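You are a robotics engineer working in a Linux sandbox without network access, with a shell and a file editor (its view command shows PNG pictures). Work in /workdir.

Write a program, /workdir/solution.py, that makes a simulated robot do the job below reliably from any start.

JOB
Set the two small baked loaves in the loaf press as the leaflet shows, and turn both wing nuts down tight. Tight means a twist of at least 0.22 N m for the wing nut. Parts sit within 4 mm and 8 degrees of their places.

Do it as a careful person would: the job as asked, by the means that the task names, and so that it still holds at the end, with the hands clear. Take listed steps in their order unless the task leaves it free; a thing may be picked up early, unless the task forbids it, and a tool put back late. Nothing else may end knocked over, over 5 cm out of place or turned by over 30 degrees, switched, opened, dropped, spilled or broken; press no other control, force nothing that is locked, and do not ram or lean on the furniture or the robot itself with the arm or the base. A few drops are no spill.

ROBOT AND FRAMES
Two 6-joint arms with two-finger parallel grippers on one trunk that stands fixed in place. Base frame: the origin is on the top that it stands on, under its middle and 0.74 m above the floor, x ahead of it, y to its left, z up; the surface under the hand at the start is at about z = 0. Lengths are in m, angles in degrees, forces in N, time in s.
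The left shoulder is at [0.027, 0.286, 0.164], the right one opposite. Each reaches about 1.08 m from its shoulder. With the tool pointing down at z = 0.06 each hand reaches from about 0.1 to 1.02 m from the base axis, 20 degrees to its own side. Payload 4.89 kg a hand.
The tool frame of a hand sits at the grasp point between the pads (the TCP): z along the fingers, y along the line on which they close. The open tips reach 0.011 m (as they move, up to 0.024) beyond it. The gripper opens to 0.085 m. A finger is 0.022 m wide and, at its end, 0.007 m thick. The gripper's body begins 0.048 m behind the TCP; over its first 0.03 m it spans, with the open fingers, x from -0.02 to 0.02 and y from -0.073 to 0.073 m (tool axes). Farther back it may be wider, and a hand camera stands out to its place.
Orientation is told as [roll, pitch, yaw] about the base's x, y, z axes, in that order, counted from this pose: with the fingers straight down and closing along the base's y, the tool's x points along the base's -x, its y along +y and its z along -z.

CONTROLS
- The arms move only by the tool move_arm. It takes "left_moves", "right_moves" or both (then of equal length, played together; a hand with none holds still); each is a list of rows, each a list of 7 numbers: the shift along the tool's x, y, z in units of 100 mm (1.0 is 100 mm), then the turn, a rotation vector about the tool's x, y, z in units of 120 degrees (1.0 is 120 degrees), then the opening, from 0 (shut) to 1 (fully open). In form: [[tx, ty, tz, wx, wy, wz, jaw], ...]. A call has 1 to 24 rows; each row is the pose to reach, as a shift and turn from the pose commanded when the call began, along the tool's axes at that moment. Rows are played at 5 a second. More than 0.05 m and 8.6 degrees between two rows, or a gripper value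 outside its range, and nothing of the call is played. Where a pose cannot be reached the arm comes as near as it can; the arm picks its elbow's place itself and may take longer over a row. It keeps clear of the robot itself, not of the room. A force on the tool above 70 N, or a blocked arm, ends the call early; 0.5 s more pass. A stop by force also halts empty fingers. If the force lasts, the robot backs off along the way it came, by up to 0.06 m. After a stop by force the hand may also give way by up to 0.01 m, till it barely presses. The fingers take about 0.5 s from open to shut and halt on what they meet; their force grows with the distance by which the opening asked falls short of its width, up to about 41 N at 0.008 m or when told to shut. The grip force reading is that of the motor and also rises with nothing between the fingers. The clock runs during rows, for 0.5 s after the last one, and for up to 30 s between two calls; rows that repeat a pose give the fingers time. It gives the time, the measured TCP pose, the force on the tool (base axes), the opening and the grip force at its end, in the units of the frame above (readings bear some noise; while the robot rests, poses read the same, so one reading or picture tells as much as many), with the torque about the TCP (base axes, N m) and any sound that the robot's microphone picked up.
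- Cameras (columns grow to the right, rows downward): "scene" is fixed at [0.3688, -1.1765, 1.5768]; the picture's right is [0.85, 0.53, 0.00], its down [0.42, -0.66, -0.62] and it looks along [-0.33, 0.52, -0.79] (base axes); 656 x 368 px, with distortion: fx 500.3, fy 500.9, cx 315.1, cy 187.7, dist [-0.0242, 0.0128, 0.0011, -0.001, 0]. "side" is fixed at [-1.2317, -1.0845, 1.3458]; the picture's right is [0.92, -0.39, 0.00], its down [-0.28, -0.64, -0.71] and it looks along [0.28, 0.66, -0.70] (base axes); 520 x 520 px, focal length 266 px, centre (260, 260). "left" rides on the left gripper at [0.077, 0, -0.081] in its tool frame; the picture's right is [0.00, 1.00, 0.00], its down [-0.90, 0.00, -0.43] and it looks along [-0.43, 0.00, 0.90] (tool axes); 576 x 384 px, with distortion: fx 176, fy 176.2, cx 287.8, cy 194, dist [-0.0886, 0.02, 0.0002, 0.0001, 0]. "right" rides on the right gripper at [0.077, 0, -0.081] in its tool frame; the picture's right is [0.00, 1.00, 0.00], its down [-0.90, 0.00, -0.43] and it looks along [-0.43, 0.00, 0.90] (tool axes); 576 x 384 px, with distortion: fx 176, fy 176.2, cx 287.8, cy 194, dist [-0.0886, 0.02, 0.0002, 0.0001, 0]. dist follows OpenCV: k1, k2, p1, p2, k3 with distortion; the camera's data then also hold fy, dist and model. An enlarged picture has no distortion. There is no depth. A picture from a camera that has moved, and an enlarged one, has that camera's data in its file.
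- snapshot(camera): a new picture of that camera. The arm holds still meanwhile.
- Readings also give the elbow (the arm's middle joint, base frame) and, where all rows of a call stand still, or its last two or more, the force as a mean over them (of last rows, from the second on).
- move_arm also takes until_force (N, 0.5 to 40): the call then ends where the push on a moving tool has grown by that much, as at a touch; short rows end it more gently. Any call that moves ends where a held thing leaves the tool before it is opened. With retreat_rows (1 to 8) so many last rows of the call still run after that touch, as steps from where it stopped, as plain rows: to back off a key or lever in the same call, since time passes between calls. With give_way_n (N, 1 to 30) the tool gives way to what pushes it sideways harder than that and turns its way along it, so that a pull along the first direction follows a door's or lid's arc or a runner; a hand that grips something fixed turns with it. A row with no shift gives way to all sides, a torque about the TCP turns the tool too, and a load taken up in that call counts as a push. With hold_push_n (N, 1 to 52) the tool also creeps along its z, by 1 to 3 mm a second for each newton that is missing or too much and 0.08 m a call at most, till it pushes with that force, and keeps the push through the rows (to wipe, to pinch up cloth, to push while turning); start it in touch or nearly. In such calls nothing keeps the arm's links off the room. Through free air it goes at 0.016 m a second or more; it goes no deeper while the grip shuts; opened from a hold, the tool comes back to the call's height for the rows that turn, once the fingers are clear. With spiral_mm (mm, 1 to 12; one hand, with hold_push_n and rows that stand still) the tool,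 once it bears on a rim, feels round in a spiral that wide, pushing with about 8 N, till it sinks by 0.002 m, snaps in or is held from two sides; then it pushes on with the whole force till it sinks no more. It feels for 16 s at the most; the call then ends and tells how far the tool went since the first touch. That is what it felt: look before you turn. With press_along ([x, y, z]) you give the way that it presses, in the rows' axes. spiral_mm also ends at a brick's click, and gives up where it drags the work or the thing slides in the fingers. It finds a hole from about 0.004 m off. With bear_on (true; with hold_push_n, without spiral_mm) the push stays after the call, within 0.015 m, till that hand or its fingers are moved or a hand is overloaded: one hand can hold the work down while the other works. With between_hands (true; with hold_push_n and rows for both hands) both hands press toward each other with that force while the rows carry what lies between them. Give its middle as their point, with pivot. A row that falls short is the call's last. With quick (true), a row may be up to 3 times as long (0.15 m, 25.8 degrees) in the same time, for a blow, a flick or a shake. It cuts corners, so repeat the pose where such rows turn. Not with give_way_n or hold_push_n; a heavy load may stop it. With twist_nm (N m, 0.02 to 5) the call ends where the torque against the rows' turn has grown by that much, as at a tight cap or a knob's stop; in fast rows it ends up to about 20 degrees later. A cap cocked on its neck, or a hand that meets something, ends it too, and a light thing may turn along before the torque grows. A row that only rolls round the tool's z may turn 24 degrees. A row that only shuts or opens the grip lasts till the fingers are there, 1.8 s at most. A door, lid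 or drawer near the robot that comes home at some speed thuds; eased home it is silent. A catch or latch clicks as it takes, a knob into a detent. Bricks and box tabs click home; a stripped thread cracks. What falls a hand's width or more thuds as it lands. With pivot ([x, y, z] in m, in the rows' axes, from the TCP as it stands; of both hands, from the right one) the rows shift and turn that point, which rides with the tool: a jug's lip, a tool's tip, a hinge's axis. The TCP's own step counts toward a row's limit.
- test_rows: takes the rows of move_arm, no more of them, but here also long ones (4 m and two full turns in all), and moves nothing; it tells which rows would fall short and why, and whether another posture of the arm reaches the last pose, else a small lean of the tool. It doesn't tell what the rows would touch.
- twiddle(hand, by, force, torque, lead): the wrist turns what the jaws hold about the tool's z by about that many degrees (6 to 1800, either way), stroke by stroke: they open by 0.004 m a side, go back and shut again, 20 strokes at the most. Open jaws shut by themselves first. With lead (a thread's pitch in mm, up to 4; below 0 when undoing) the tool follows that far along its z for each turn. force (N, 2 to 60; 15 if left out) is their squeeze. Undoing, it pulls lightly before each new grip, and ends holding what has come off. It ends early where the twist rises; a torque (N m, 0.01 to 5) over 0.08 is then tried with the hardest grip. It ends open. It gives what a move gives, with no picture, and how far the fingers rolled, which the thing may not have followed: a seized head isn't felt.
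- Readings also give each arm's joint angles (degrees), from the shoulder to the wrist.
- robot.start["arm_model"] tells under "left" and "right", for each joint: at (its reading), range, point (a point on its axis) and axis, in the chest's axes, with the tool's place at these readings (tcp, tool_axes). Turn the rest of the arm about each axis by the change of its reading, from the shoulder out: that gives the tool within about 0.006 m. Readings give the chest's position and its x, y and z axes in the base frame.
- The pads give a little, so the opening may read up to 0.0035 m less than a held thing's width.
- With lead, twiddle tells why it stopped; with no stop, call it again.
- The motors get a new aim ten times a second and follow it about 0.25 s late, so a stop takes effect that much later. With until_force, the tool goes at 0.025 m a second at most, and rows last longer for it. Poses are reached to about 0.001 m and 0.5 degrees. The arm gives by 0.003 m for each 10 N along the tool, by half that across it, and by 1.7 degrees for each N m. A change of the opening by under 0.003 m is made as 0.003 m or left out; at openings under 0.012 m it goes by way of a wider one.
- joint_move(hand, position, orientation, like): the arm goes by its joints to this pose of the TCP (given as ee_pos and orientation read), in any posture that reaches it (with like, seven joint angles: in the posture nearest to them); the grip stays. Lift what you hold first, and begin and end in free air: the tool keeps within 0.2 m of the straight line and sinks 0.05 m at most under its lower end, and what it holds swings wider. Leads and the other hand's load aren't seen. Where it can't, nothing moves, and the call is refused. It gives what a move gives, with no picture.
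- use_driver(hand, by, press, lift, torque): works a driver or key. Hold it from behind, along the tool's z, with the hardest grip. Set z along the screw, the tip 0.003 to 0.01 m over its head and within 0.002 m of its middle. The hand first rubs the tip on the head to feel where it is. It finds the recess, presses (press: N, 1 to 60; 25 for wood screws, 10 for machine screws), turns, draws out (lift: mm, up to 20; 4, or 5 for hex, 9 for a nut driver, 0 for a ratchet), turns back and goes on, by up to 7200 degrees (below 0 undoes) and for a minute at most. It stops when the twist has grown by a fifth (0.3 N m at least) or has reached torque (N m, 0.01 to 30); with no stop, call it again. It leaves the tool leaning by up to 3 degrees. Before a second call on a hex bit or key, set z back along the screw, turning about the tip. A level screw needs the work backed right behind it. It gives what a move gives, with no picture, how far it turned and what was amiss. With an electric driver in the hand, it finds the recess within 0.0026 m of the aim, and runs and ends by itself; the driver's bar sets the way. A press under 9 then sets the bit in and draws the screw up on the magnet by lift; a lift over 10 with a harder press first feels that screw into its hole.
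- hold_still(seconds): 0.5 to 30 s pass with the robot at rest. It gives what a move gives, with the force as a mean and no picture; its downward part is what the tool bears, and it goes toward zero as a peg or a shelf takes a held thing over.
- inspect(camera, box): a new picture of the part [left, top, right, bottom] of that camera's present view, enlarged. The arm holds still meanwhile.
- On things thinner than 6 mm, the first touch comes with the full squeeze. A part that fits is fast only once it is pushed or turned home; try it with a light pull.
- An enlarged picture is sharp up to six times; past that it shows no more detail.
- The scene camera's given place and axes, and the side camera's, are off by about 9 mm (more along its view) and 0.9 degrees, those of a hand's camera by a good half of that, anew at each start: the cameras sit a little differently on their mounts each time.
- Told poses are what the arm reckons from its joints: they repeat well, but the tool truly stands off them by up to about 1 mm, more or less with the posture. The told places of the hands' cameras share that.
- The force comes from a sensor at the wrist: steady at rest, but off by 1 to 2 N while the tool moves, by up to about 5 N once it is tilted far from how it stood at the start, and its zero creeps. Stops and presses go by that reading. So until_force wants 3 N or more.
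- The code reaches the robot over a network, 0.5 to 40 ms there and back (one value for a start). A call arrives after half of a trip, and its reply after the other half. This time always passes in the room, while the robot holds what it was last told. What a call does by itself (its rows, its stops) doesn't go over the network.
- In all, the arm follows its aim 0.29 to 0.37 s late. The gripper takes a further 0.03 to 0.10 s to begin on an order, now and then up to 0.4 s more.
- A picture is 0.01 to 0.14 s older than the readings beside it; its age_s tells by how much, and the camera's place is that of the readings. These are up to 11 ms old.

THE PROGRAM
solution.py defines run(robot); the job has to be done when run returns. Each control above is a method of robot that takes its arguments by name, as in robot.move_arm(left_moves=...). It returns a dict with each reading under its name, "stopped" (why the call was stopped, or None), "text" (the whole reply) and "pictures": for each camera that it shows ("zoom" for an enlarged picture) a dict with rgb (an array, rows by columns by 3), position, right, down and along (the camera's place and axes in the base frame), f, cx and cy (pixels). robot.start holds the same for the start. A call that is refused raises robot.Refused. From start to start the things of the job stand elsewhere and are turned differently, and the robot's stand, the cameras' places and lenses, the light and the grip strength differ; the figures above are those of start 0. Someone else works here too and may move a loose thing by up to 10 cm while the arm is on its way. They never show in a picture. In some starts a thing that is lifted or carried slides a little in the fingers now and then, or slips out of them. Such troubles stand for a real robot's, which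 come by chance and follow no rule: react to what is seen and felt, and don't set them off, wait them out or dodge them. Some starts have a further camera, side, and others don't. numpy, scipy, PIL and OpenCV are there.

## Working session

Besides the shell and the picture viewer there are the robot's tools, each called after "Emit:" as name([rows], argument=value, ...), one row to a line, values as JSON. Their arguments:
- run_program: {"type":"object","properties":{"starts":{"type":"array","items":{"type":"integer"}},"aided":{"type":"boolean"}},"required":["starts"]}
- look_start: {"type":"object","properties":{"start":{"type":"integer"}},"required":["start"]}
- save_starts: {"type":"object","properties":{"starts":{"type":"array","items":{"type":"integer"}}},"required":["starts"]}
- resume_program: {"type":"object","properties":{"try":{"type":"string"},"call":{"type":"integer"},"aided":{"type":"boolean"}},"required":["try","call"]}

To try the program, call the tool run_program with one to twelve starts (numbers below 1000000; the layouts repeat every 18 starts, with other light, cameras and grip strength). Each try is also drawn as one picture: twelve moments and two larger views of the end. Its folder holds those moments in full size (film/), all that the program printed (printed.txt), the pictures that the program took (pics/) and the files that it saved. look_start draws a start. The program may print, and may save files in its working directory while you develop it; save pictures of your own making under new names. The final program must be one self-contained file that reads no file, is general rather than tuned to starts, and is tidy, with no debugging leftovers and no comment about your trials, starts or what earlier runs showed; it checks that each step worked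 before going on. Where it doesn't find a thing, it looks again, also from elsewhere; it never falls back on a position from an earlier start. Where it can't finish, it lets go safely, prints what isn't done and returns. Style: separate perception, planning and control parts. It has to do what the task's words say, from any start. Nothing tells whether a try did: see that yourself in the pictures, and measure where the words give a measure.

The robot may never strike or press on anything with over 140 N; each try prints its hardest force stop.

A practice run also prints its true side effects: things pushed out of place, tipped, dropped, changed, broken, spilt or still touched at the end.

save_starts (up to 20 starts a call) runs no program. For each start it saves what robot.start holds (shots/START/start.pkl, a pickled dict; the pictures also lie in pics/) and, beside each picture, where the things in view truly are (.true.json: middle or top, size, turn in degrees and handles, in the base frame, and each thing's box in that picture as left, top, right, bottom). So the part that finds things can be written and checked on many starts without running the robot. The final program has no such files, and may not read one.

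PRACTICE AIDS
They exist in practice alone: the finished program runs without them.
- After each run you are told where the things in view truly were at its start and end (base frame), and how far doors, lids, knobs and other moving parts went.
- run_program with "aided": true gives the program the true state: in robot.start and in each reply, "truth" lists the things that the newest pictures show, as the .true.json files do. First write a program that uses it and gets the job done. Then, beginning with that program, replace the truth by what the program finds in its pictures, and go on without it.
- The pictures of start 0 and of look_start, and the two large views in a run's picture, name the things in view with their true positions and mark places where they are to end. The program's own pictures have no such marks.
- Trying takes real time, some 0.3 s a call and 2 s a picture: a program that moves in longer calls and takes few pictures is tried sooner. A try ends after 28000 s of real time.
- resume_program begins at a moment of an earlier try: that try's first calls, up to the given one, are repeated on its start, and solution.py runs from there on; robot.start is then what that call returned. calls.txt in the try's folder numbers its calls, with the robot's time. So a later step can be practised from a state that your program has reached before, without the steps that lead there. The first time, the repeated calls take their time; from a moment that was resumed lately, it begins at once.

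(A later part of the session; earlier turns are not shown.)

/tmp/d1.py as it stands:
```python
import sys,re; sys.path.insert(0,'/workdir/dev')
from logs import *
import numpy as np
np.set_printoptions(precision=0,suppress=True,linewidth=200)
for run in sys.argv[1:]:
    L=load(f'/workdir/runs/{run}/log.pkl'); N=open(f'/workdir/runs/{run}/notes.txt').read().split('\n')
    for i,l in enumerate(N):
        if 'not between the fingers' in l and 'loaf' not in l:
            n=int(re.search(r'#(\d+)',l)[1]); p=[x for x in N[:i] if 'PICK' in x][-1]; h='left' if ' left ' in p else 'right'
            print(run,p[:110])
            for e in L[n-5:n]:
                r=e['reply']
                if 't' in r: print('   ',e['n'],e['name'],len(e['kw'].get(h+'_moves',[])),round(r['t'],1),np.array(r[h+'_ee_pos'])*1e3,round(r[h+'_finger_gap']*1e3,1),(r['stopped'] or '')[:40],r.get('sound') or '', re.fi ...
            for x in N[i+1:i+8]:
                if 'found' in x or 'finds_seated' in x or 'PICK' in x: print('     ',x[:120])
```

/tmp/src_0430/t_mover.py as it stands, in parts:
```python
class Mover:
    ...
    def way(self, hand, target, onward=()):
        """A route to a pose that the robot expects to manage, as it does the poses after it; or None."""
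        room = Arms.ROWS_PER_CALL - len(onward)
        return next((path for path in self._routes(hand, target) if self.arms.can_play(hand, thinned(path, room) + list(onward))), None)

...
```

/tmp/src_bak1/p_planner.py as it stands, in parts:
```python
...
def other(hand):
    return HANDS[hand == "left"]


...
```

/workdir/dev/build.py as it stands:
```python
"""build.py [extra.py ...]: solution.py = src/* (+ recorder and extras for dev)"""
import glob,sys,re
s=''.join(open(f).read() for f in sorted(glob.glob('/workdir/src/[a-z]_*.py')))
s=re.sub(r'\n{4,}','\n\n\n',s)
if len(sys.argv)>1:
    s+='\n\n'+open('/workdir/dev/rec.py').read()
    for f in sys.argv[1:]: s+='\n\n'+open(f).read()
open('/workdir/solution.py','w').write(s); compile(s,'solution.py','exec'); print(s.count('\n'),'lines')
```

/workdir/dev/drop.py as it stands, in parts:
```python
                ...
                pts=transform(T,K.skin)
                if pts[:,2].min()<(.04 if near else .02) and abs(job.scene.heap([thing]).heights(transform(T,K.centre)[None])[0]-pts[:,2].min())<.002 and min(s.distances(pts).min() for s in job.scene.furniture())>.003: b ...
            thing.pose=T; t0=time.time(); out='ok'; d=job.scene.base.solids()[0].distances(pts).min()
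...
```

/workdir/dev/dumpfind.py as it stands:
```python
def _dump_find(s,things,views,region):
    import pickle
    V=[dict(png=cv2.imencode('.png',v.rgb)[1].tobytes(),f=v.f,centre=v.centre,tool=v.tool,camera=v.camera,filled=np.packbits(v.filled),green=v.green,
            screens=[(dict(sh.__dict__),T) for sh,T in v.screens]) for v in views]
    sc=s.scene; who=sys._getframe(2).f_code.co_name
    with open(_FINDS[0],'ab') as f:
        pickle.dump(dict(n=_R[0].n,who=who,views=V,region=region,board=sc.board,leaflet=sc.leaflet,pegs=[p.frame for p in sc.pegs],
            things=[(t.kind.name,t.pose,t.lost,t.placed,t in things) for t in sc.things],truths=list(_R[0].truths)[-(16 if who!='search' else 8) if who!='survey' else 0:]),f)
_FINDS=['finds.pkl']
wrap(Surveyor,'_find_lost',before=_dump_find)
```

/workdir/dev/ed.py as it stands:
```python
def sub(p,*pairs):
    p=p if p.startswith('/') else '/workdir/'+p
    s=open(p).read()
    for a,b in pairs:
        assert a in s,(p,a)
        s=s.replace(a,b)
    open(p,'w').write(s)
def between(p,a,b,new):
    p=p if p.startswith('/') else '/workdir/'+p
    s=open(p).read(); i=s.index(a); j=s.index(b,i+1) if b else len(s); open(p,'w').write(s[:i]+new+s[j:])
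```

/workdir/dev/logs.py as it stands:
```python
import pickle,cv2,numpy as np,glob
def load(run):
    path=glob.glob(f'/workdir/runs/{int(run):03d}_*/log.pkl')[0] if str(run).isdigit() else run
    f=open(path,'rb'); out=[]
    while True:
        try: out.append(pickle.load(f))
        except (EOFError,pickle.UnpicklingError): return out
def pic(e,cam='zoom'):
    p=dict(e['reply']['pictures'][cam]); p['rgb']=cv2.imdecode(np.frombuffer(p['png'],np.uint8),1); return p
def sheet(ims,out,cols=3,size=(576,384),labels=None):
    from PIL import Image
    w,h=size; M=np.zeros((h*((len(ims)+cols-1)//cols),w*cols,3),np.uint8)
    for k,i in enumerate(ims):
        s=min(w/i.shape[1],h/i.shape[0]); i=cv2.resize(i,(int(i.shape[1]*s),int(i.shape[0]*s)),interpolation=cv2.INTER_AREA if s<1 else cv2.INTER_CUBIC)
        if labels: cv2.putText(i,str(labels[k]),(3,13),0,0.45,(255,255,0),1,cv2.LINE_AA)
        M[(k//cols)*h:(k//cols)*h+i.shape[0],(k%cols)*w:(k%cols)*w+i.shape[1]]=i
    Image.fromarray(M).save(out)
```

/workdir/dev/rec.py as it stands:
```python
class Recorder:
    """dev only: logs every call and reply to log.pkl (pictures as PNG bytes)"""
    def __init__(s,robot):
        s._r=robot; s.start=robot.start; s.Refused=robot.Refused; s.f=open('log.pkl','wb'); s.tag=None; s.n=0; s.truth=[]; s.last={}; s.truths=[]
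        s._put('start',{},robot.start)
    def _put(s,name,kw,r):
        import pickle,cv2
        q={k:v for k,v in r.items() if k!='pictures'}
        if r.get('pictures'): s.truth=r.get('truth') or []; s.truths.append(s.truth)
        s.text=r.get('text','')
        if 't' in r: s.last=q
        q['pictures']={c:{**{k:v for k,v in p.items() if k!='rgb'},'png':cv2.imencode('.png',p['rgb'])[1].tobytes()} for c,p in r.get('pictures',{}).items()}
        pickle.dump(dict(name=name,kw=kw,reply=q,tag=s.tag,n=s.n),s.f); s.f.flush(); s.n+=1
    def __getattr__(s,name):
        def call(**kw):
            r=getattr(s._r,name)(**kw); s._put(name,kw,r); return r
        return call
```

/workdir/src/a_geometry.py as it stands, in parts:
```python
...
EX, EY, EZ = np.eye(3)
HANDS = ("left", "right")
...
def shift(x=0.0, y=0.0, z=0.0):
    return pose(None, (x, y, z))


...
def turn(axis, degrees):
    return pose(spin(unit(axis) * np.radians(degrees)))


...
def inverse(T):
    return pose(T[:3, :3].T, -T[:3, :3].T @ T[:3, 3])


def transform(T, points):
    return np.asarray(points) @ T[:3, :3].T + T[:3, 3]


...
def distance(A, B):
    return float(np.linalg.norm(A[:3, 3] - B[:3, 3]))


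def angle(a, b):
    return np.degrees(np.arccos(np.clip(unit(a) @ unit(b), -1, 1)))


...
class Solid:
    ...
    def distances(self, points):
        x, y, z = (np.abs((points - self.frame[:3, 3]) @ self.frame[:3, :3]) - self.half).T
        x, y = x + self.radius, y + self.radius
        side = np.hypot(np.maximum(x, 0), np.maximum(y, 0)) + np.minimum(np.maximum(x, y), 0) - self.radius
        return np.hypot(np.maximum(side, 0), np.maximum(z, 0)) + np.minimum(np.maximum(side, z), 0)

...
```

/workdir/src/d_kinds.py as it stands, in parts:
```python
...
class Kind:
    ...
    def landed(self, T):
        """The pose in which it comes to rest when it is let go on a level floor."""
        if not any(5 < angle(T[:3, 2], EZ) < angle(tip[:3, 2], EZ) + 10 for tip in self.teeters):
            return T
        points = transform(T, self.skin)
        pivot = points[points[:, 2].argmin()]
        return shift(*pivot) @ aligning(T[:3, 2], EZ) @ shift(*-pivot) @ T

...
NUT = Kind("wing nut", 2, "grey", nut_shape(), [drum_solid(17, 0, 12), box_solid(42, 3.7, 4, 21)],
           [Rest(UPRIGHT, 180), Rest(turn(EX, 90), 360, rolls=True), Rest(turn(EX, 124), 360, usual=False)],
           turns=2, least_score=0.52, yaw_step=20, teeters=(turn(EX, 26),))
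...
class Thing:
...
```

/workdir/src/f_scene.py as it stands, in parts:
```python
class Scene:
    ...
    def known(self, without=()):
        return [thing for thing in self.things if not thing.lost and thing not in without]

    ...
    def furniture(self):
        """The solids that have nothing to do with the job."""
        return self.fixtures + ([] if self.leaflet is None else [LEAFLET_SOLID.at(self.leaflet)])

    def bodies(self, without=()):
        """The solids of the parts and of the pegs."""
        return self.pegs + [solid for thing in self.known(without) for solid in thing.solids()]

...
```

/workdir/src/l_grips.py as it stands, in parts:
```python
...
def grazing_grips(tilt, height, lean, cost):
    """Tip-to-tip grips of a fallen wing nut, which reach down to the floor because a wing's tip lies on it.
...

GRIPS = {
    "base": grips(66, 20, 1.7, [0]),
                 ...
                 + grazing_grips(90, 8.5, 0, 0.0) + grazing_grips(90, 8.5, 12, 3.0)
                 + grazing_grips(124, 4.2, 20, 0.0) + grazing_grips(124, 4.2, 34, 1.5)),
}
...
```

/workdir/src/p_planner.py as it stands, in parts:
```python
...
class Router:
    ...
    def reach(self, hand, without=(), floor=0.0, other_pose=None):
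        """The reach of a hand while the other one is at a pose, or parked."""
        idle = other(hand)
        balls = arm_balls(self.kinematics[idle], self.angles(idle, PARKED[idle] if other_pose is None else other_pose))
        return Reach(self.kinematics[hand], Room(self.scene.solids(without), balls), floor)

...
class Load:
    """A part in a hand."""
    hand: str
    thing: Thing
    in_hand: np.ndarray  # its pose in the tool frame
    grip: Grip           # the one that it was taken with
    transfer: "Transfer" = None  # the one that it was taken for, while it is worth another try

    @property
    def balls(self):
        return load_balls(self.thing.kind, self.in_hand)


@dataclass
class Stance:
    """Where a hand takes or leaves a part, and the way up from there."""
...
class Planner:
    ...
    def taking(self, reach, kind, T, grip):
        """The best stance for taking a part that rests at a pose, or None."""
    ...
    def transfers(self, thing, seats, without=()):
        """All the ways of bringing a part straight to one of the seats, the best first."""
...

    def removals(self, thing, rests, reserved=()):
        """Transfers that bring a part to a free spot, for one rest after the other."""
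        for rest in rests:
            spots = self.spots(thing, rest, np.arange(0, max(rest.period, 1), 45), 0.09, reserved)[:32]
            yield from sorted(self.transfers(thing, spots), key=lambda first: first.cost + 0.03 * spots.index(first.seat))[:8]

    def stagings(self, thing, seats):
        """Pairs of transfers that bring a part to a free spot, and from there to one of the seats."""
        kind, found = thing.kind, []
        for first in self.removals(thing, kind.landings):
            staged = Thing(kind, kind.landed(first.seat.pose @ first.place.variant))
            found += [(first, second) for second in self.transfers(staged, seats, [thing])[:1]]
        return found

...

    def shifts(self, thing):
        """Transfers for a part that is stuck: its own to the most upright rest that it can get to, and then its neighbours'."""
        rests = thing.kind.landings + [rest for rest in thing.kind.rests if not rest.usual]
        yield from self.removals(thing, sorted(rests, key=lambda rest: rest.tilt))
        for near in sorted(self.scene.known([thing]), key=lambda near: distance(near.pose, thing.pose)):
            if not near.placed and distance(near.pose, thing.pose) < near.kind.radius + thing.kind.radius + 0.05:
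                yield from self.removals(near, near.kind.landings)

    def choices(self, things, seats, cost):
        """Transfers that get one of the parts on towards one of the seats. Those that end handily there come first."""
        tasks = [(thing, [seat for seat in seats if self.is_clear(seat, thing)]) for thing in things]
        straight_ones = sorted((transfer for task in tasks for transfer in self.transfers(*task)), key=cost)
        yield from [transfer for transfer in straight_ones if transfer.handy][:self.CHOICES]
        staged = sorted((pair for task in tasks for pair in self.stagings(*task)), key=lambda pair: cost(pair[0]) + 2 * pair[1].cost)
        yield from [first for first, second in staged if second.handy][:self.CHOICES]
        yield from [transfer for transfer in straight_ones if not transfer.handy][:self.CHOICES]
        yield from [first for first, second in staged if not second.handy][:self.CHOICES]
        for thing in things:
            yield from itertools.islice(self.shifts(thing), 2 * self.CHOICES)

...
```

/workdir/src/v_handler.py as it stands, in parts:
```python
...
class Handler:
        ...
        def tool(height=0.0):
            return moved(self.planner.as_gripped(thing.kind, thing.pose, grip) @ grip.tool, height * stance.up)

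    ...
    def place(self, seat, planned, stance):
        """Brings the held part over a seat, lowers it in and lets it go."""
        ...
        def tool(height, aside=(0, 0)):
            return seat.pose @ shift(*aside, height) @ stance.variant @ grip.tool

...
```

```bash
cd /workdir && python3 /tmp/d1.py $(ls runs | grep -E '^0(1[4-9]|2[0-7])_' | while read r; do [ -f runs/$r/notes.txt ] && grep -q "not between" runs/$r/notes.txt && echo $r; done) 2>&1 | grep -v "hold_still" | cut -c1-150 | tail -90
```

```text
015_start38   790 #824 PICK wing nut right [ 230.5 -158.4   20.5] cost 0.0+0.2+3.7 tilt 13/75 
    833 move_arm 1 808.9 [ 223. -160.   37.] 41.1   []
    834 move_arm 4 810.4 [ 222. -160.   56.] 41.1   []
    836 move_arm 20 814.9 [259. -22. 192.] 0.0 stopped in row 20 (right hand): the held  ['heard: thud']
        859 #894   found [ 124.5 -199.2    8.5] err[ 0.5 -0.2  0.5] yaw-0.5 tilt89.6/90
015_start39   588 #483 PICK wing nut left [492.9 -38.3  21.3] cost 0.0+0.3+3.6 tilt 14/75 
    541 move_arm 8 647.1 [289. 272. 501.] 0.0 stopped in row 5 (left hand): the held t  ['heard: thud']
        717 #636 >>> Setback: a base is not to be found.
015_start39   803 #717 PICK wing nut left [447.8  64.5  20.9] cost 0.8+0.7+2.5 tilt 29/60 
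    722 move_arm 13 812.4 [458.  67.  39.] 55.9   []
    725 move_arm 2 814.4 [459.  67.  38.] 55.9   []
    726 move_arm 1 816.0 [458.  67.  39.] 0.0   []
        829 #746   found [391.3  83.7  22.6] err[-0.7 -0.3 -0.4] yaw-0.3 tilt0.0/0
        829 #747 PICK wing nut left [391.3  83.7  22.6] cost 0.0+0.1+0.3 tilt 0/0 
015_start42   553 #561 PICK wing nut left [335.9 243.8  20.8] cost 0.5+0.7+2.3 tilt 31/60 
    566 move_arm 13 565.0 [338. 254.  39.] 56.5   []
    569 move_arm 2 567.2 [338. 254.  37.] 56.5   []
    570 move_arm 1 568.8 [338. 255.  38.] 12.5   []
        581 #590   found [317.1 234.7  20.5] err[ 0.1 -0.3  0.5] yaw0.5 tilt89.9/90
        581 #591 PICK wing nut left [317.1 234.7  20.5] cost 0.0+0.2+3.6 tilt 15/75 
017_start55   498 #437 PICK bar left [396.8  44.6  19. ] cost 0.0+0.1+0.1 tilt 1/0 
    445 move_arm 2 510.5 [396.  65.  39.] 45.6   []
    446 move_arm 1 511.5 [396.  65.  39.] 33.6   []
    447 move_arm 1 512.7 [396.  65.  39.] 31.9   []
    448 move_arm 1 513.8 [396.  65.  39.] 31.9   []
    449 move_arm 4 515.0 [396.  65.  59.] 0.0 stopped in row 4 (left hand): the held t  []
        527 #469   found [396.  46.  19.] err[-0.  0. -0.] yaw-0.0 tilt0.1/0
        534 #473 PICK bar right [396.  46.  19.] cost 0.0+0.2+0.2 tilt 0/0 
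017_start56   631 #544 PICK wing nut left [415.4  81.4  20. ] cost 0.0+0.1+2.8 tilt 0/64 STAGE
    562 move_arm 3 688.6 [381.  95.  42.] 41.6   []
    565 move_arm 2 690.9 [381.  95.  42.] 41.6   []
    566 move_arm 5 692.9 [381.  95.  36.] 10.9 stopped in row 5 (left hand): the force   []
        706 #586   found [378.3  83.3  22.5] err[-0.7  0.3 -0.5] yaw-0.2 tilt0.1/0
        706 #587 PICK wing nut left [378.3  83.3  22.5] cost 0.0+0.1+0.0 tilt 0/0 
017_start56   741 #618 PICK wing nut left [346.  -92.2  20.4] cost 0.0+0.3+2.9 tilt 0/64 STAGE
    637 move_arm 3 782.3 [ 361. -145.   43.] 41.6   []
    640 move_arm 2 784.6 [ 361. -145.   43.] 41.6   []
    641 move_arm 5 786.4 [ 361. -145.   37.] 9.9 stopped in row 5 (left hand): the force   []
        807 #665   found [ 360.5 -155.5   22.3] err[ 0.5 -0.5 -0.7] yaw0.5 tilt0.1/0
        807 #666 PICK wing nut right [ 360.5 -155.5   22.3] cost 0.0+0.1+0.2 tilt 0/0 
017_start62    77 #81 PICK base right [187.7 -57.3  78.2] cost 0.0+0.2+0.1 tilt 6/0 STAGE
    92 move_arm 1 121.3 [191. -57.  47.] 65.9   []
    93 move_arm 4 122.7 [191. -58.  66.] 65.9   []
    95 move_arm 5 124.7 [251. -55.  72.] 0.0 stopped in row 5 (right hand): the held   []
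        138 #116   found [245.  -55.7  81.1] err[1.  0.3 1.1] yaw-0.1 tilt0.2/0
        146 #120 PICK mould left [483.2 228.   38.3] cost 0.0+0.0+0.2 tilt 0/0 
017_start63   322 #268 PICK plate right [ 526.8 -252.8   25.5] cost 0.0+0.2+0.3 tilt 14/0 
    279 move_arm 1 337.5 [ 533. -253.   48.] 16.1   []
    280 move_arm 3 338.8 [ 533. -253.   68.] 16.1   []
    282 move_arm 18 340.5 [ 527. -221.  141.] 0.0 stopped in row 6 (right hand): the held   []
        354 #303   found [ 536.8 -249.4    1.4] err[ -3.2  -0.4 -21.6] yaw-0.4 tilt168.8/11
        386 #345 PICK plate right [ 541.  -249.    22.8] cost 0.0+0.1+0.3 tilt 11/0 
017_start64   108 #84 PICK mould left [506.  372.9  39.2] cost 0.0+0.0+0.1 tilt 0/0 
    95 move_arm 1 123.3 [504. 372.  65.] 58.1   []
    96 move_arm 4 124.8 [504. 372.  85.] 58.1   []
    98 move_arm 23 126.5 [505. 372. 211.] 0.0 stopped in row 5 (left hand): the held t  []
        138 #118   found [366.3 316.1  38.9] err[ 0.3  0.1 -0.1] yaw0.3 tilt0.4/0
        138 #119 PICK mould left [366.8 316.2  38.8] cost 0.0+0.4+0.1 tilt 0/0 
017_start65   558 #483 PICK wing nut left [358.3 285.8  20.9] cost 0.0+0.0+2.6 tilt 0/64 STAGE
    500 move_arm 3 612.3 [358. 322.  43.] 41.6   []
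    503 move_arm 2 614.5 [358. 322.  43.] 41.6   []
    504 move_arm 5 616.2 [358. 321.  35.] 3.6 stopped in row 5 (left hand): the held t  []
        630 #524   found [374.4 336.3  22.4] err[ 0.4  0.3 -0.6] yaw-0.0 tilt0.0/0
        630 #525 PICK wing nut left [374.4 336.3  22.4] cost 0.0+0.0+0.0 tilt 0/0 
017_start66    74 #81 PICK base right [192.1 -24.1  78.4] cost 0.0+0.2+0.2 tilt 8/0 STAGE
    89 move_arm 2 115.6 [195. -23.  47.] 80.0   []
    90 move_arm 1 116.6 [195. -23.  47.] 68.1   []
    91 move_arm 1 117.7 [196. -23.  48.] 66.0   []
    92 move_arm 1 119.1 [196. -23.  48.] 66.0   []
    93 move_arm 4 120.2 [196. -23.  63.] 0.0 stopped in row 4 (right hand): the held   []
        132 #113   found [193.2 -23.9  78.1] err[0.2 0.1 0.1] yaw-0.2 tilt8.4/9
        132 #114 PICK base right [193.2 -23.9  78.1] cost 0.0+0.2+0.2 tilt 8/0 STAGE
017_start66   174 #144 PICK mould left [495.8 353.8  38.9] cost 0.0+0.0+0.2 tilt 1/0 
    155 move_arm 1 189.0 [495. 353.  64.] 58.0   []
    156 move_arm 4 190.5 [496. 354.  84.] 58.0   []
    158 move_arm 16 192.2 [495. 353. 226.] 14.5 stopped in row 7 (left hand): the held t  ['heard: thud']
        206 #178   found [362.7 272.7  38.7] err[ 0.7  0.7 -0.3] yaw-0.5 tilt0.3/0
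        206 #179 PICK mould left [362.7 272.7  38.7] cost 0.0+0.4+0.2 tilt 0/0 
027_start63   113 #85 PICK mould left [466.8 357.8  38.6] cost 0.0+0.0+0.1 tilt 1/0 
    96 move_arm 1 129.3 [467. 358.  64.] 58.1   []
    97 move_arm 4 130.7 [467. 358.  84.] 58.1   []
    99 move_arm 16 134.1 [433. 255. 226.] 0.0 stopped in row 14 (left hand): the held   ['heard: thud']
        147 #119   found [339.4 340.6  38.8] err[ 0.4  0.6 -0.2] yaw0.1 tilt0.6/0
        147 #120 PICK mould left [339.6 340.5  38.4] cost 0.0+0.3+0.1 tilt 0/0 
027_start66    74 #81 PICK base right [192.1 -23.9  78. ] cost 0.0+0.2+0.2 tilt 8/0 STAGE
    92 move_arm 1 118.0 [196. -23.  46.] 66.0   []
    93 move_arm 3 119.8 [196. -23.  67.] 66.0   []
    95 move_arm 5 121.1 [250. -24.  72.] 11.3 stopped in row 5 (right hand): the held   []
        134 #116   found [229.8 -24.2  81. ] err[-0.2 -0.2  1. ] yaw0.2 tilt0.1/0
        134 #117 PICK base right [229.8 -24.2  81. ] cost 0.0+0.2+0.2 tilt 0/0 STAGE
```

```bash
cd /workdir && cat > /tmp/e1.py <<'E'
exec(open('/workdir/dev/ed.py').read())
between('src/p_planner.py','    def removals(self','    def stagings(self','''    def removals(self, thing, rests, reserved=(), most=8):
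        """Transfers that bring a part to a free spot, for one rest after the other."""
        for rest in rests:
            spots = self.spots(thing, rest, np.arange(0, max(rest.period, 1), 45), 0.09, reserved)[:32]
            yield from sorted(self.transfers(thing, spots), key=lambda first: first.cost + 0.03 * spots.index(first.seat))[:most]

''')
sub('src/p_planner.py',("""            staged = Thing(kind, kind.landed(first.seat.pose @ first.place.variant))
""","""            staged = Thing(kind, first.outcome)
"""),
("""    @property
    def handy(self):""","""    @property
    def outcome(self):
        \"\"\"The pose in which the part ends.\"\"\"
        return self.thing.kind.landed(self.seat.pose @ self.place.variant)

    @property
    def handy(self):"""))
between('src/p_planner.py','    def shifts(self','    def choices(self','''    def awkwardness(self, kind, T, without):
        """How far the best grip that a part allows in a pose is from a plain one from its top."""
        reaches = [self.router.reach(hand, without) for hand in HANDS]
        grips = sorted(GRIPS[kind.name], key=lambda grip: grip.awkwardness)
        return next((grip.awkwardness for grip in grips if any(self.taking(reach, kind, T, grip) for reach in reaches)), np.inf)

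    def shifts(self, thing):
        """Transfers for a part that is stuck: its own to where it can be taken better, and those of neighbours that are in the way."""
        kind, now = thing.kind, self.awkwardness(thing.kind, thing.pose, [thing])
        removals = list(self.removals(thing, kind.landings + [rest for rest in kind.rests if not rest.usual], most=None))
        gains = [(now - self.awkwardness(kind, own.outcome, [thing]), own) for own in {own.seat: own for own in removals[::-1]}.values()]
        gains.sort(key=lambda entry: 0.1 * entry[1].cost - entry[0])
        yield from (own for gain, own in gains[:self.CHOICES] if gain > 0)
        for near in sorted(self.scene.known([thing]), key=lambda near: distance(near.pose, thing.pose)):
            if not near.placed and self.awkwardness(kind, thing.pose, [thing, near]) < now:
                yield from self.removals(near, near.kind.landings)
        yield from (own for gain, own in gains[:self.CHOICES] if gain == 0)

''')
sub('src/p_planner.py',("yield from itertools.islice(self.shifts(thing), 2 * self.CHOICES)","yield from self.shifts(thing)"),
("yield from [first for first, second in staged if not second.handy][:self.CHOICES]","yield from [first for first, second in staged if not second.handy][:self.CHOICES]"))
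sub('src/l_grips.py',("""    @property
    def lowest(self):""","""    @property
    def awkwardness(self):
        return self.cost + angle(self.tool[:3, 2], -EZ) / 20

    @property
    def lowest(self):"""),
("""GRIPS = {""","""def endwise_grips(tilt):
    \"\"\"Rough grips of a fallen wing nut across its wings, for getting it out of a narrow place.\"\"\"
    tip = turn(EX, tilt)
    points = transform(tip, NUT.skin)
    middle = shift(0, (points[:, 1].min() + points[:, 1].max()) / 2, points[:, 2].min())
    return [replace(grip, tool=inverse(tip) @ middle @ grip.tool, fallen=tilt) for grip in grips(17, 2.5, 0, [0, 25], cost=8.0)]


GRIPS = {"""),
("""                 + grazing_grips(124, 4.2, 20, 0.0) + grazing_grips(124, 4.2, 34, 1.5)),""",
"""                 + grazing_grips(124, 4.2, 20, 0.0) + grazing_grips(124, 4.2, 34, 1.5) + endwise_grips(90) + endwise_grips(124)),"""))
sub('dev/drop.py',("job.scene.furniture())>.003: break","job.scene.furniture()+job.scene.bodies([thing])[:0])>.003 and min(s.distances(pts).min() for s in job.scene.bodies([thing]))>-.0005: break"))
E
python3 /tmp/e1.py; (timeout 560 python3 dev/drop.py mould 4 1,2,4 > /tmp/m1.txt 2>&1 &); NEAR=1 timeout 560 python3 dev/drop.py wing_nut,washer 5 > /tmp/m2.txt 2>&1; sleep 5; cat /tmp/m1.txt /tmp/m2.txt
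```

```text
mould 1 tilt180 65 [ 0.27 -0.32] z0 d238 ok  mou:r(6.1,55/35)* mou:r(3.6,60/30) 8
/workdir/src/s_arms.py:49: UserWarning: Gimbal lock detected. Setting third angle to zero since it is not possible to uniquely determine all angles.
  stopped, done = self._call(hand, rows, options), len(rows)
mould 1 tilt180 64 [0.44 0.32] z12 d109 ok  mou:l(5.7,45/45)* mou:l(7.2,90/0) 11
mould 1 tilt180 68 [0.35 0.33] z12 d270 ok  mou:l(6.0,45/45)* mou:l(3.5,60/30) 12
mould 1 tilt180 65 [ 0.19 -0.26] z0 d158 ok  mou:r(6.2,45/45)* mou:r(5.8,35/55)* mou:r 16
mould 2 tilt90 63 [0.34 0.3 ] z12 d69 ok  mou:l(5.8,45/45)* mou:l 13
mould 2 tilt90 64 [ 0.29 -0.24] z12 d100 FAIL no hand can take a mould   3
mould 2 tilt90 68 [0.28 0.14] z12 d68 ok  mou:l(5.7,45/45)* mou:l 13
mould 2 tilt90 65 [0.38 0.33] z12 d85 ok  mou:l(5.8,45/45)* mou:l 11
mould 4 tilt90 63 [0.5  0.34] z12 d178 ok  mou:l(6.2,35/55)* mou:l 11
mould 4 tilt90 68 [0.42 0.01] z12 d135 ok  mou:l(6.5,35/55)* mou:l 13
mould 4 tilt90 24 [0.48 0.36] z12 d173 ok  mou:l(5.7,35/55)* mou:l 11
mould 4 tilt90 65 [0.46 0.37] z12 d166 ok  mou:l(6.0,35/55)* mou:l 10
wing nut 0 tilt0 65 [ 0.19 -0.14] z12 d82 ok  win:r 1
wing nut 0 tilt0 64 [0.37 0.02] z12 d7 FAIL no hand can take a wing n  3
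wing nut 0 tilt0 68 [ 0.06 -0.15] z0 d57 ok  win:r 0
wing nut 0 tilt0 65 [ 0.3  -0.11] z12 d41 ok  win:r 1
wing nut 0 tilt0 20 [ 0.2  -0.05] z31 d-0 FAIL no hand can take a wing n  4
wing nut 1 tilt90 63 [ 0.2  -0.04] z0 d26 FAIL no hand can take a wing n  3
wing nut 1 tilt90 24 [ 0.34 -0.04] z30 d-0 FAIL no hand can take a wing n  3
wing nut 1 tilt90 64 [ 0.27 -0.17] z12 d46 ok  win:r(5.3,12/52)* win:r 17
wing nut 1 tilt90 65 [ 0.2  -0.03] z30 d-0 FAIL no hand can take a wing n  4
wing nut 1 tilt90 63 [ 0.4  -0.11] z12 d35 ok  win:r(2.8,0/64)* win:r 19
wing nut 2 tilt124 24 [ 0.32 -0.12] z12 d-0 FAIL no hand can take a wing n  3
wing nut 2 tilt124 25 [ 0.29 -0.2 ] z12 d55 ok  win:r(8.1,0/0)* win:r(5.5,34/64)* win:r 23
wing nut 2 tilt124 20 [0.32 0.04] z12 d16 ok  win:r(5.7,34/64)* win:r 17
wing nut 2 tilt124 20 [ 0.34 -0.14] z12 d74 ok  win:l(5.8,34/64)* win:r 13
wing nut 2 tilt124 64 [ 0.19 -0.1 ] z-0 d44 ok  win:r(2.3,20/14)* win:r(2.6,0/64)* win:r 25
washer 1 tilt0 24 [ 0.2  -0.06] z0 d37 ok  was:r(3.1,0/0) 1
washer 1 tilt0 68 [ 0.1  -0.13] z0 d23 ok  was:r 1
washer 1 tilt0 64 [ 0.2  -0.05] z0 d34 FAIL no hand can take a washer  1
washer 1 tilt0 25 [ 0.3  -0.13] z12 d47 ok  was:r 1
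washer 1 tilt0 63 [ 0.2  -0.02] z0 d32 FAIL no hand can take a washer  1
```

```bash
cd /workdir && cp -r src /tmp/src029 && python3 dev/build.py dev/trace.py dev/dumpfind.py
```

```text
2709 lines
```

Emit:
run_program(starts=[76,77,79,87,88,89], aided=true)

```text
start 76: the program ran to its end; ended at 1298 s after 935 calls; force stops 0; side effects: none; picture: runs/029_start76/film.png
truly, at the start (base frame, m): press base middle [0.252, -0.033, 0.08], turned -101.0 degrees; press bar middle [0.397, -0.005, 0.019], turned -90.0 degrees; press mould middle [0.503, 0.307, 0.039], turned 170.0 degrees; small baked loaf middle [0.498, -0.287, 0.032], turned -166.0 degrees; pressing plate middle [0.47, -0.085, 0.027], turned 71.0 degrees; wooden spacer middle [0.25, 0.31, 0.027], turned 110.0 degrees; black washer middle [0.47, 0.135, 0.022], turned -90.0 degrees; press mould middle [0.365, 0.267, 0.039], turned 85.0 degrees; small baked loaf middle [0.213, -0.288, 0.032], turned -72.0 degrees; pressing plate middle [0.4, -0.351, 0.026], turned 73.0 degrees; wooden spacer middle [0.192, 0.304, 0.02], turned 141.0 degrees; black washer middle [0.47, 0.08, 0.022], turned -90.0 degrees; wing nut middle [0.321, 0.161, 0.02], turned 43.0 degrees; wing nut middle [0.36, -0.042, 0.02], turned 90.0 degrees; loaf press leaflet middle [0.625, -0.005, 0.133], turned -90.0 degrees; green board middle [0.365, -0.005, 0.013], turned -90.0 degrees
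truly, at the end (base frame, m): press base middle [0.253, -0.034, 0.08], turned -101.0 degrees; press bar middle [0.253, -0.034, 0.119], turned -101.0 degrees; press mould middle [0.263, 0.017, 0.057], turned 79.0 degrees; small baked loaf middle [0.243, -0.085, 0.054], turned 79.0 degrees; pressing plate middle [0.244, -0.085, 0.088], turned 79.0 degrees; wooden spacer middle [0.264, 0.016, 0.097], turned 105.0 degrees; black washer middle [0.276, 0.088, 0.128], turned -108.0 degrees; press mould middle [0.242, -0.084, 0.057], turned -101.0 degrees; small baked loaf middle [0.265, 0.016, 0.054], turned -101.0 degrees; pressing plate middle [0.264, 0.016, 0.088], turned -101.0 degrees; wooden spacer middle [0.244, -0.085, 0.097], turned 167.0 degrees; black washer middle [0.229, -0.157, 0.128], turned -126.0 degrees; wing nut middle [0.276, 0.089, 0.141], turned 17.0 degrees; wing nut middle [0.229, -0.157, 0.141], turned -87.0 degrees
Setback: a plate is not where it was.
Setback: a plate does not go into its place.
Setback: a spacer is not where it was.
The loaves are in the press, and both wing nuts are tight.

start 77: the program ran to its end; ended at 1217 s after 887 calls; force stops 0; side effects: none; picture: runs/029_start77/film.png
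truly, at the start (base frame, m): press base middle [0.237, 0.091, 0.08], turned -90.0 degrees; press bar middle [0.338, 0.092, 0.019], turned -90.0 degrees; press mould middle [0.478, 0.376, 0.035], turned -82.0 degrees; small baked loaf middle [0.316, -0.206, 0.032], turned 128.0 degrees; pressing plate middle [0.415, -0.063, 0.027], turned -90.0 degrees; wooden spacer middle [0.176, 0.465, 0.015], turned 7.0 degrees; black washer middle [0.411, 0.232, 0.022], turned -90.0 degrees; press mould middle [0.307, 0.409, 0.039], turned 47.0 degrees; small baked loaf middle [0.197, -0.159, 0.032], turned 127.0 degrees; pressing plate middle [0.47, -0.21, 0.025], turned 147.0 degrees; wooden spacer middle [0.134, 0.308, 0.015], turned 10.0 degrees; black washer middle [0.411, 0.177, 0.022], turned -90.0 degrees; wing nut middle [0.411, 0.112, 0.023], turned -90.0 degrees; wing nut middle [0.329, -0.084, 0.021], turned -65.0 degrees; loaf press leaflet middle [0.575, 0.095, 0.133], turned -90.0 degrees
truly, at the end (base frame, m): press base middle [0.235, 0.089, 0.08], turned -89.0 degrees; press bar middle [0.235, 0.088, 0.119], turned -89.0 degrees; press mould middle [0.236, 0.038, 0.057], turned 90.0 degrees; small baked loaf middle [0.236, 0.038, 0.054], turned 90.0 degrees; pressing plate middle [0.236, 0.038, 0.088], turned -89.0 degrees; black washer middle [0.233, 0.214, 0.128], turned -98.0 degrees; press mould middle [0.235, 0.141, 0.057], turned -89.0 degrees; small baked loaf middle [0.236, 0.141, 0.054], turned 92.0 degrees; pressing plate middle [0.233, 0.14, 0.088], turned -89.0 degrees; wooden spacer middle [0.233, 0.139, 0.097], turned 24.0 degrees; black washer middle [0.236, -0.036, 0.128], turned -126.0 degrees; wing nut middle [0.233, 0.214, 0.141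], turned -163.0 degrees; wing nut middle [0.236, -0.036, 0.141], turned -84.0 degrees
Setback: a spacer is not between the fingers.
The loaves are in the press, and both wing nuts are tight.

start 79: the program ran to its end; ended at 1209 s after 876 calls; force stops 0; side effects: none; picture: runs/029_start79/film.png
truly, at the start (base frame, m): press base middle [0.195, -0.005, 0.08], turned -90.0 degrees; press bar middle [0.297, -0.005, 0.019], turned -90.0 degrees; press mould middle [0.406, 0.327, 0.039], turned 90.0 degrees; small baked loaf middle [0.35, -0.326, 0.032], turned 64.0 degrees; pressing plate middle [0.373, -0.16, 0.027], turned -90.0 degrees; wooden spacer middle [0.152, 0.334, 0.027], turned -136.0 degrees; black washer middle [0.37, 0.135, 0.022], turned -90.0 degrees; press mould middle [0.258, 0.228, 0.039], turned -66.0 degrees; small baked loaf middle [0.145, -0.243, 0.032], turned 137.0 degrees; pressing plate middle [0.462, -0.289, 0.021], turned -144.0 degrees; wooden spacer middle [0.093, 0.092, 0.02], turned -85.0 degrees; black washer middle [0.37, 0.08, 0.022], turned -90.0 degrees; wing nut middle [0.37, 0.015, 0.023], turned -90.0 degrees; wing nut middle [0.37, -0.061, 0.023], turned -90.0 degrees; loaf press leaflet middle [0.525, -0.005, 0.133], turned -90.0 degrees
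truly, at the end (base frame, m): press base middle [0.193, -0.007, 0.08], turned -90.0 degrees; press bar middle [0.192, -0.007, 0.119], turned -90.0 degrees; press mould middle [0.193, 0.044, 0.057], turned -90.0 degrees; small baked loaf middle [0.194, 0.045, 0.054], turned 90.0 degrees; pressing plate middle [0.193, 0.043, 0.088], turned -90.0 degrees; wooden spacer middle [0.193, 0.043, 0.097], turned -143.0 degrees; black washer middle [0.193, 0.117, 0.128], turned -103.0 degrees; press mould middle [0.193, -0.059, 0.057], turned -90.0 degrees; small baked loaf middle [0.194, -0.059, 0.054], turned 90.0 degrees; pressing plate middle [0.193, -0.059, 0.088], turned -90.0 degrees; wooden spacer middle [0.194, -0.058, 0.097], turned -128.0 degrees; black washer middle [0.193, -0.132, 0.128], turned -126.0 degrees; wing nut middle [0.192, 0.118, 0.141], turned -164.0 degrees; wing nut middle [0.193, -0.132, 0.141], turned -84.0 degrees
Setback: a mould is not between the fingers.
Setback: a spacer is not between the fingers.
Setback: a spacer lies otherwise than was planned for.
The loaves are in the press, and both wing nuts are tight.

start 87: the program ran to its end; ended at 1251 s after 847 calls; force stops 0; side effects: none; picture: runs/029_start87/film.png
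truly, at the start (base frame, m): press base middle [0.181, 0.026, 0.076], turned -70.0 degrees; press bar middle [0.397, 0.045, 0.019], turned -90.0 degrees; press mould middle [0.403, 0.4, 0.036], turned 173.0 degrees; small baked loaf middle [0.385, -0.275, 0.032], turned 71.0 degrees; pressing plate middle [0.396, -0.151, 0.027], turned -8.0 degrees; wooden spacer middle [0.184, 0.364, 0.015], turned -94.0 degrees; black washer middle [0.47, 0.185, 0.022], turned -90.0 degrees; press mould middle [0.436, 0.28, 0.039], turned -150.0 degrees; small baked loaf middle [0.193, -0.227, 0.029], turned 32.0 degrees; pressing plate middle [0.555, -0.279, 0.015], turned 81.0 degrees; wooden spacer middle [0.28, 0.252, 0.027], turned -142.0 degrees; black washer middle [0.47, 0.13, 0.022], turned -90.0 degrees; wing nut middle [0.327, 0.02, 0.021], turned -178.0 degrees; wing nut middle [0.348, 0.128, 0.021], turned 86.0 degrees; loaf press leaflet middle [0.626, 0.065, 0.133], turned -90.0 degrees; green board middle [0.365, 0.045, 0.013], turned -90.0 degrees
truly, at the end (base frame, m): press base middle [0.249, 0.018, 0.08], turned -91.0 degrees; press bar middle [0.249, 0.019, 0.119], turned -91.0 degrees; press mould middle [0.248, -0.033, 0.057], turned 89.0 degrees; small baked loaf middle [0.25, 0.07, 0.054], turned 88.0 degrees; pressing plate middle [0.25, 0.069, 0.089], turned 89.0 degrees; wooden spacer middle [0.248, -0.034, 0.097], turned -129.0 degrees; black washer middle [0.251, 0.143, 0.128], turned -110.0 degrees; press mould middle [0.249, 0.07, 0.057], turned 89.0 degrees; pressing plate middle [0.248, -0.034, 0.088], turned 89.0 degrees; wooden spacer middle [0.251, 0.068, 0.097], turned 148.0 degrees; black washer middle [0.248, -0.106, 0.128],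 turned -133.0 degrees; wing nut middle [0.247, -0.107, 0.141], turned 29.0 degrees; wing nut middle [0.25, 0.143, 0.141], turned 21.0 degrees
Setback: a spacer does not go into its place.
The loaves are in the press, and both wing nuts are tight.

start 88: the program ran to its end; ended at 1207 s after 835 calls; force stops 0; side effects: none; picture: runs/029_start88/film.png
truly, at the start (base frame, m): press base middle [0.225, 0.046, 0.08], turned -114.0 degrees; press bar middle [0.397, 0.045, 0.019], turned -90.0 degrees; press mould middle [0.487, 0.347, 0.039], turned -88.0 degrees; small baked loaf middle [0.38, -0.195, 0.032], turned -87.0 degrees; pressing plate middle [0.473, -0.11, 0.027], turned -90.0 degrees; wooden spacer middle [0.221, 0.275, 0.027], turned 51.0 degrees; black washer middle [0.47, 0.185, 0.022], turned -90.0 degrees; press mould middle [0.361, 0.359, 0.039], turned -165.0 degrees; small baked loaf middle [0.223, -0.234, 0.032], turned -55.0 degrees; pressing plate middle [0.545, -0.296, 0.021], turned 45.0 degrees; wooden spacer middle [0.194, 0.366, 0.015], turned 21.0 degrees; black washer middle [0.47, 0.13, 0.022], turned -90.0 degrees; wing nut middle [0.479, 0.078, 0.021], turned 83.0 degrees; wing nut middle [0.47, -0.011, 0.023], turned -90.0 degrees; loaf press leaflet middle [0.625, 0.045, 0.133], turned -90.0 degrees; green board middle [0.365, 0.045, 0.013], turned -90.0 degrees
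truly, at the end (base frame, m): press base middle [0.271, 0.042, 0.08], turned -97.0 degrees; press bar middle [0.272, 0.042, 0.119], turned -97.0 degrees; press mould middle [0.266, -0.009, 0.057], turned 83.0 degrees; small baked loaf middle [0.279, 0.092, 0.054], turned -99.0 degrees; pressing plate middle [0.267, -0.01, 0.088], turned -97.0 degrees; black washer middle [0.286, 0.166, 0.128], turned -101.0 degrees; press mould middle [0.278, 0.094, 0.057], turned 83.0 degrees; small baked loaf middle [0.266, -0.011, 0.054], turned -97.0 degrees; pressing plate middle [0.278, 0.094, 0.089], turned 83.0 degrees; wooden spacer middle [0.268, -0.01, 0.097], turned 158.0 degrees; black washer middle [0.257, -0.082, 0.128], turned -107.0 degrees; wing nut middle [0.256, -0.082, 0.141], turned -179.0 degrees; wing nut middle [0.285, 0.167, 0.141], turned -147.0 degrees
Setback: a mould is not where it was.
The loaves are in the press, and both wing nuts are tight.

start 89: the program ran to its end; ended at 1223 s after 852 calls; force stops 0; side effects: none; picture: runs/029_start89/film.png
truly, at the start (base frame, m): press base middle [0.269, -0.06, 0.08], turned -96.0 degrees; press bar middle [0.391, 0.035, 0.019], turned -89.0 degrees; press mould middle [0.486, 0.364, 0.039], turned 171.0 degrees; small baked loaf middle [0.378, -0.206, 0.032], turned -86.0 degrees; pressing plate middle [0.465, -0.103, 0.027], turned -58.0 degrees; wooden spacer middle [0.27, 0.204, 0.027], turned -115.0 degrees; black washer middle [0.462, 0.176, 0.022], turned -89.0 degrees; press mould middle [0.36, 0.279, 0.039], turned -87.0 degrees; small baked loaf middle [0.299, -0.285, 0.032], turned -71.0 degrees; pressing plate middle [0.427, -0.3, 0.027], turned -21.0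 degrees; wooden spacer middle [0.29, 0.371, 0.027], turned 70.0 degrees; black washer middle [0.463, 0.121, 0.022], turned -89.0 degrees; wing nut middle [0.352, 0.2, 0.021], turned -173.0 degrees; wing nut middle [0.458, 0.07, 0.021], turned -123.0 degrees; loaf press leaflet middle [0.629, 0.024, 0.133], turned -90.0 degrees; green board middle [0.359, 0.034, 0.013], turned -89.0 degrees
truly, at the end (base frame, m): press base middle [0.267, -0.06, 0.08], turned -96.0 degrees; press bar middle [0.268, -0.06, 0.119], turned -96.0 degrees; press mould middle [0.273, -0.008, 0.057], turned 84.0 degrees; small baked loaf middle [0.275, -0.007, 0.054], turned -96.0 degrees; pressing plate middle [0.273, -0.009, 0.088], turned 84.0 degrees; wooden spacer middle [0.263, -0.112, 0.097], turned -153.0 degrees; black washer middle [0.28, 0.064, 0.128], turned -116.0 degrees; press mould middle [0.262, -0.111, 0.057], turned -96.0 degrees; small baked loaf middle [0.263, -0.113, 0.054], turned -96.0 degrees; pressing plate middle [0.262, -0.112, 0.088], turned 84.0 degrees; wooden spacer middle [0.274, -0.009, 0.097], turned 16.0 degrees; black washer middle [0.255, -0.184, 0.128], turned -105.0 degrees; wing nut middle [0.28, 0.065, 0.141], turned -161.0 degrees; wing nut middle [0.255, -0.184, 0.141], turned 79.0 degrees
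Setback: a loaf is not between the fingers.
The loaves are in the press, and both wing nuts are tight.
```

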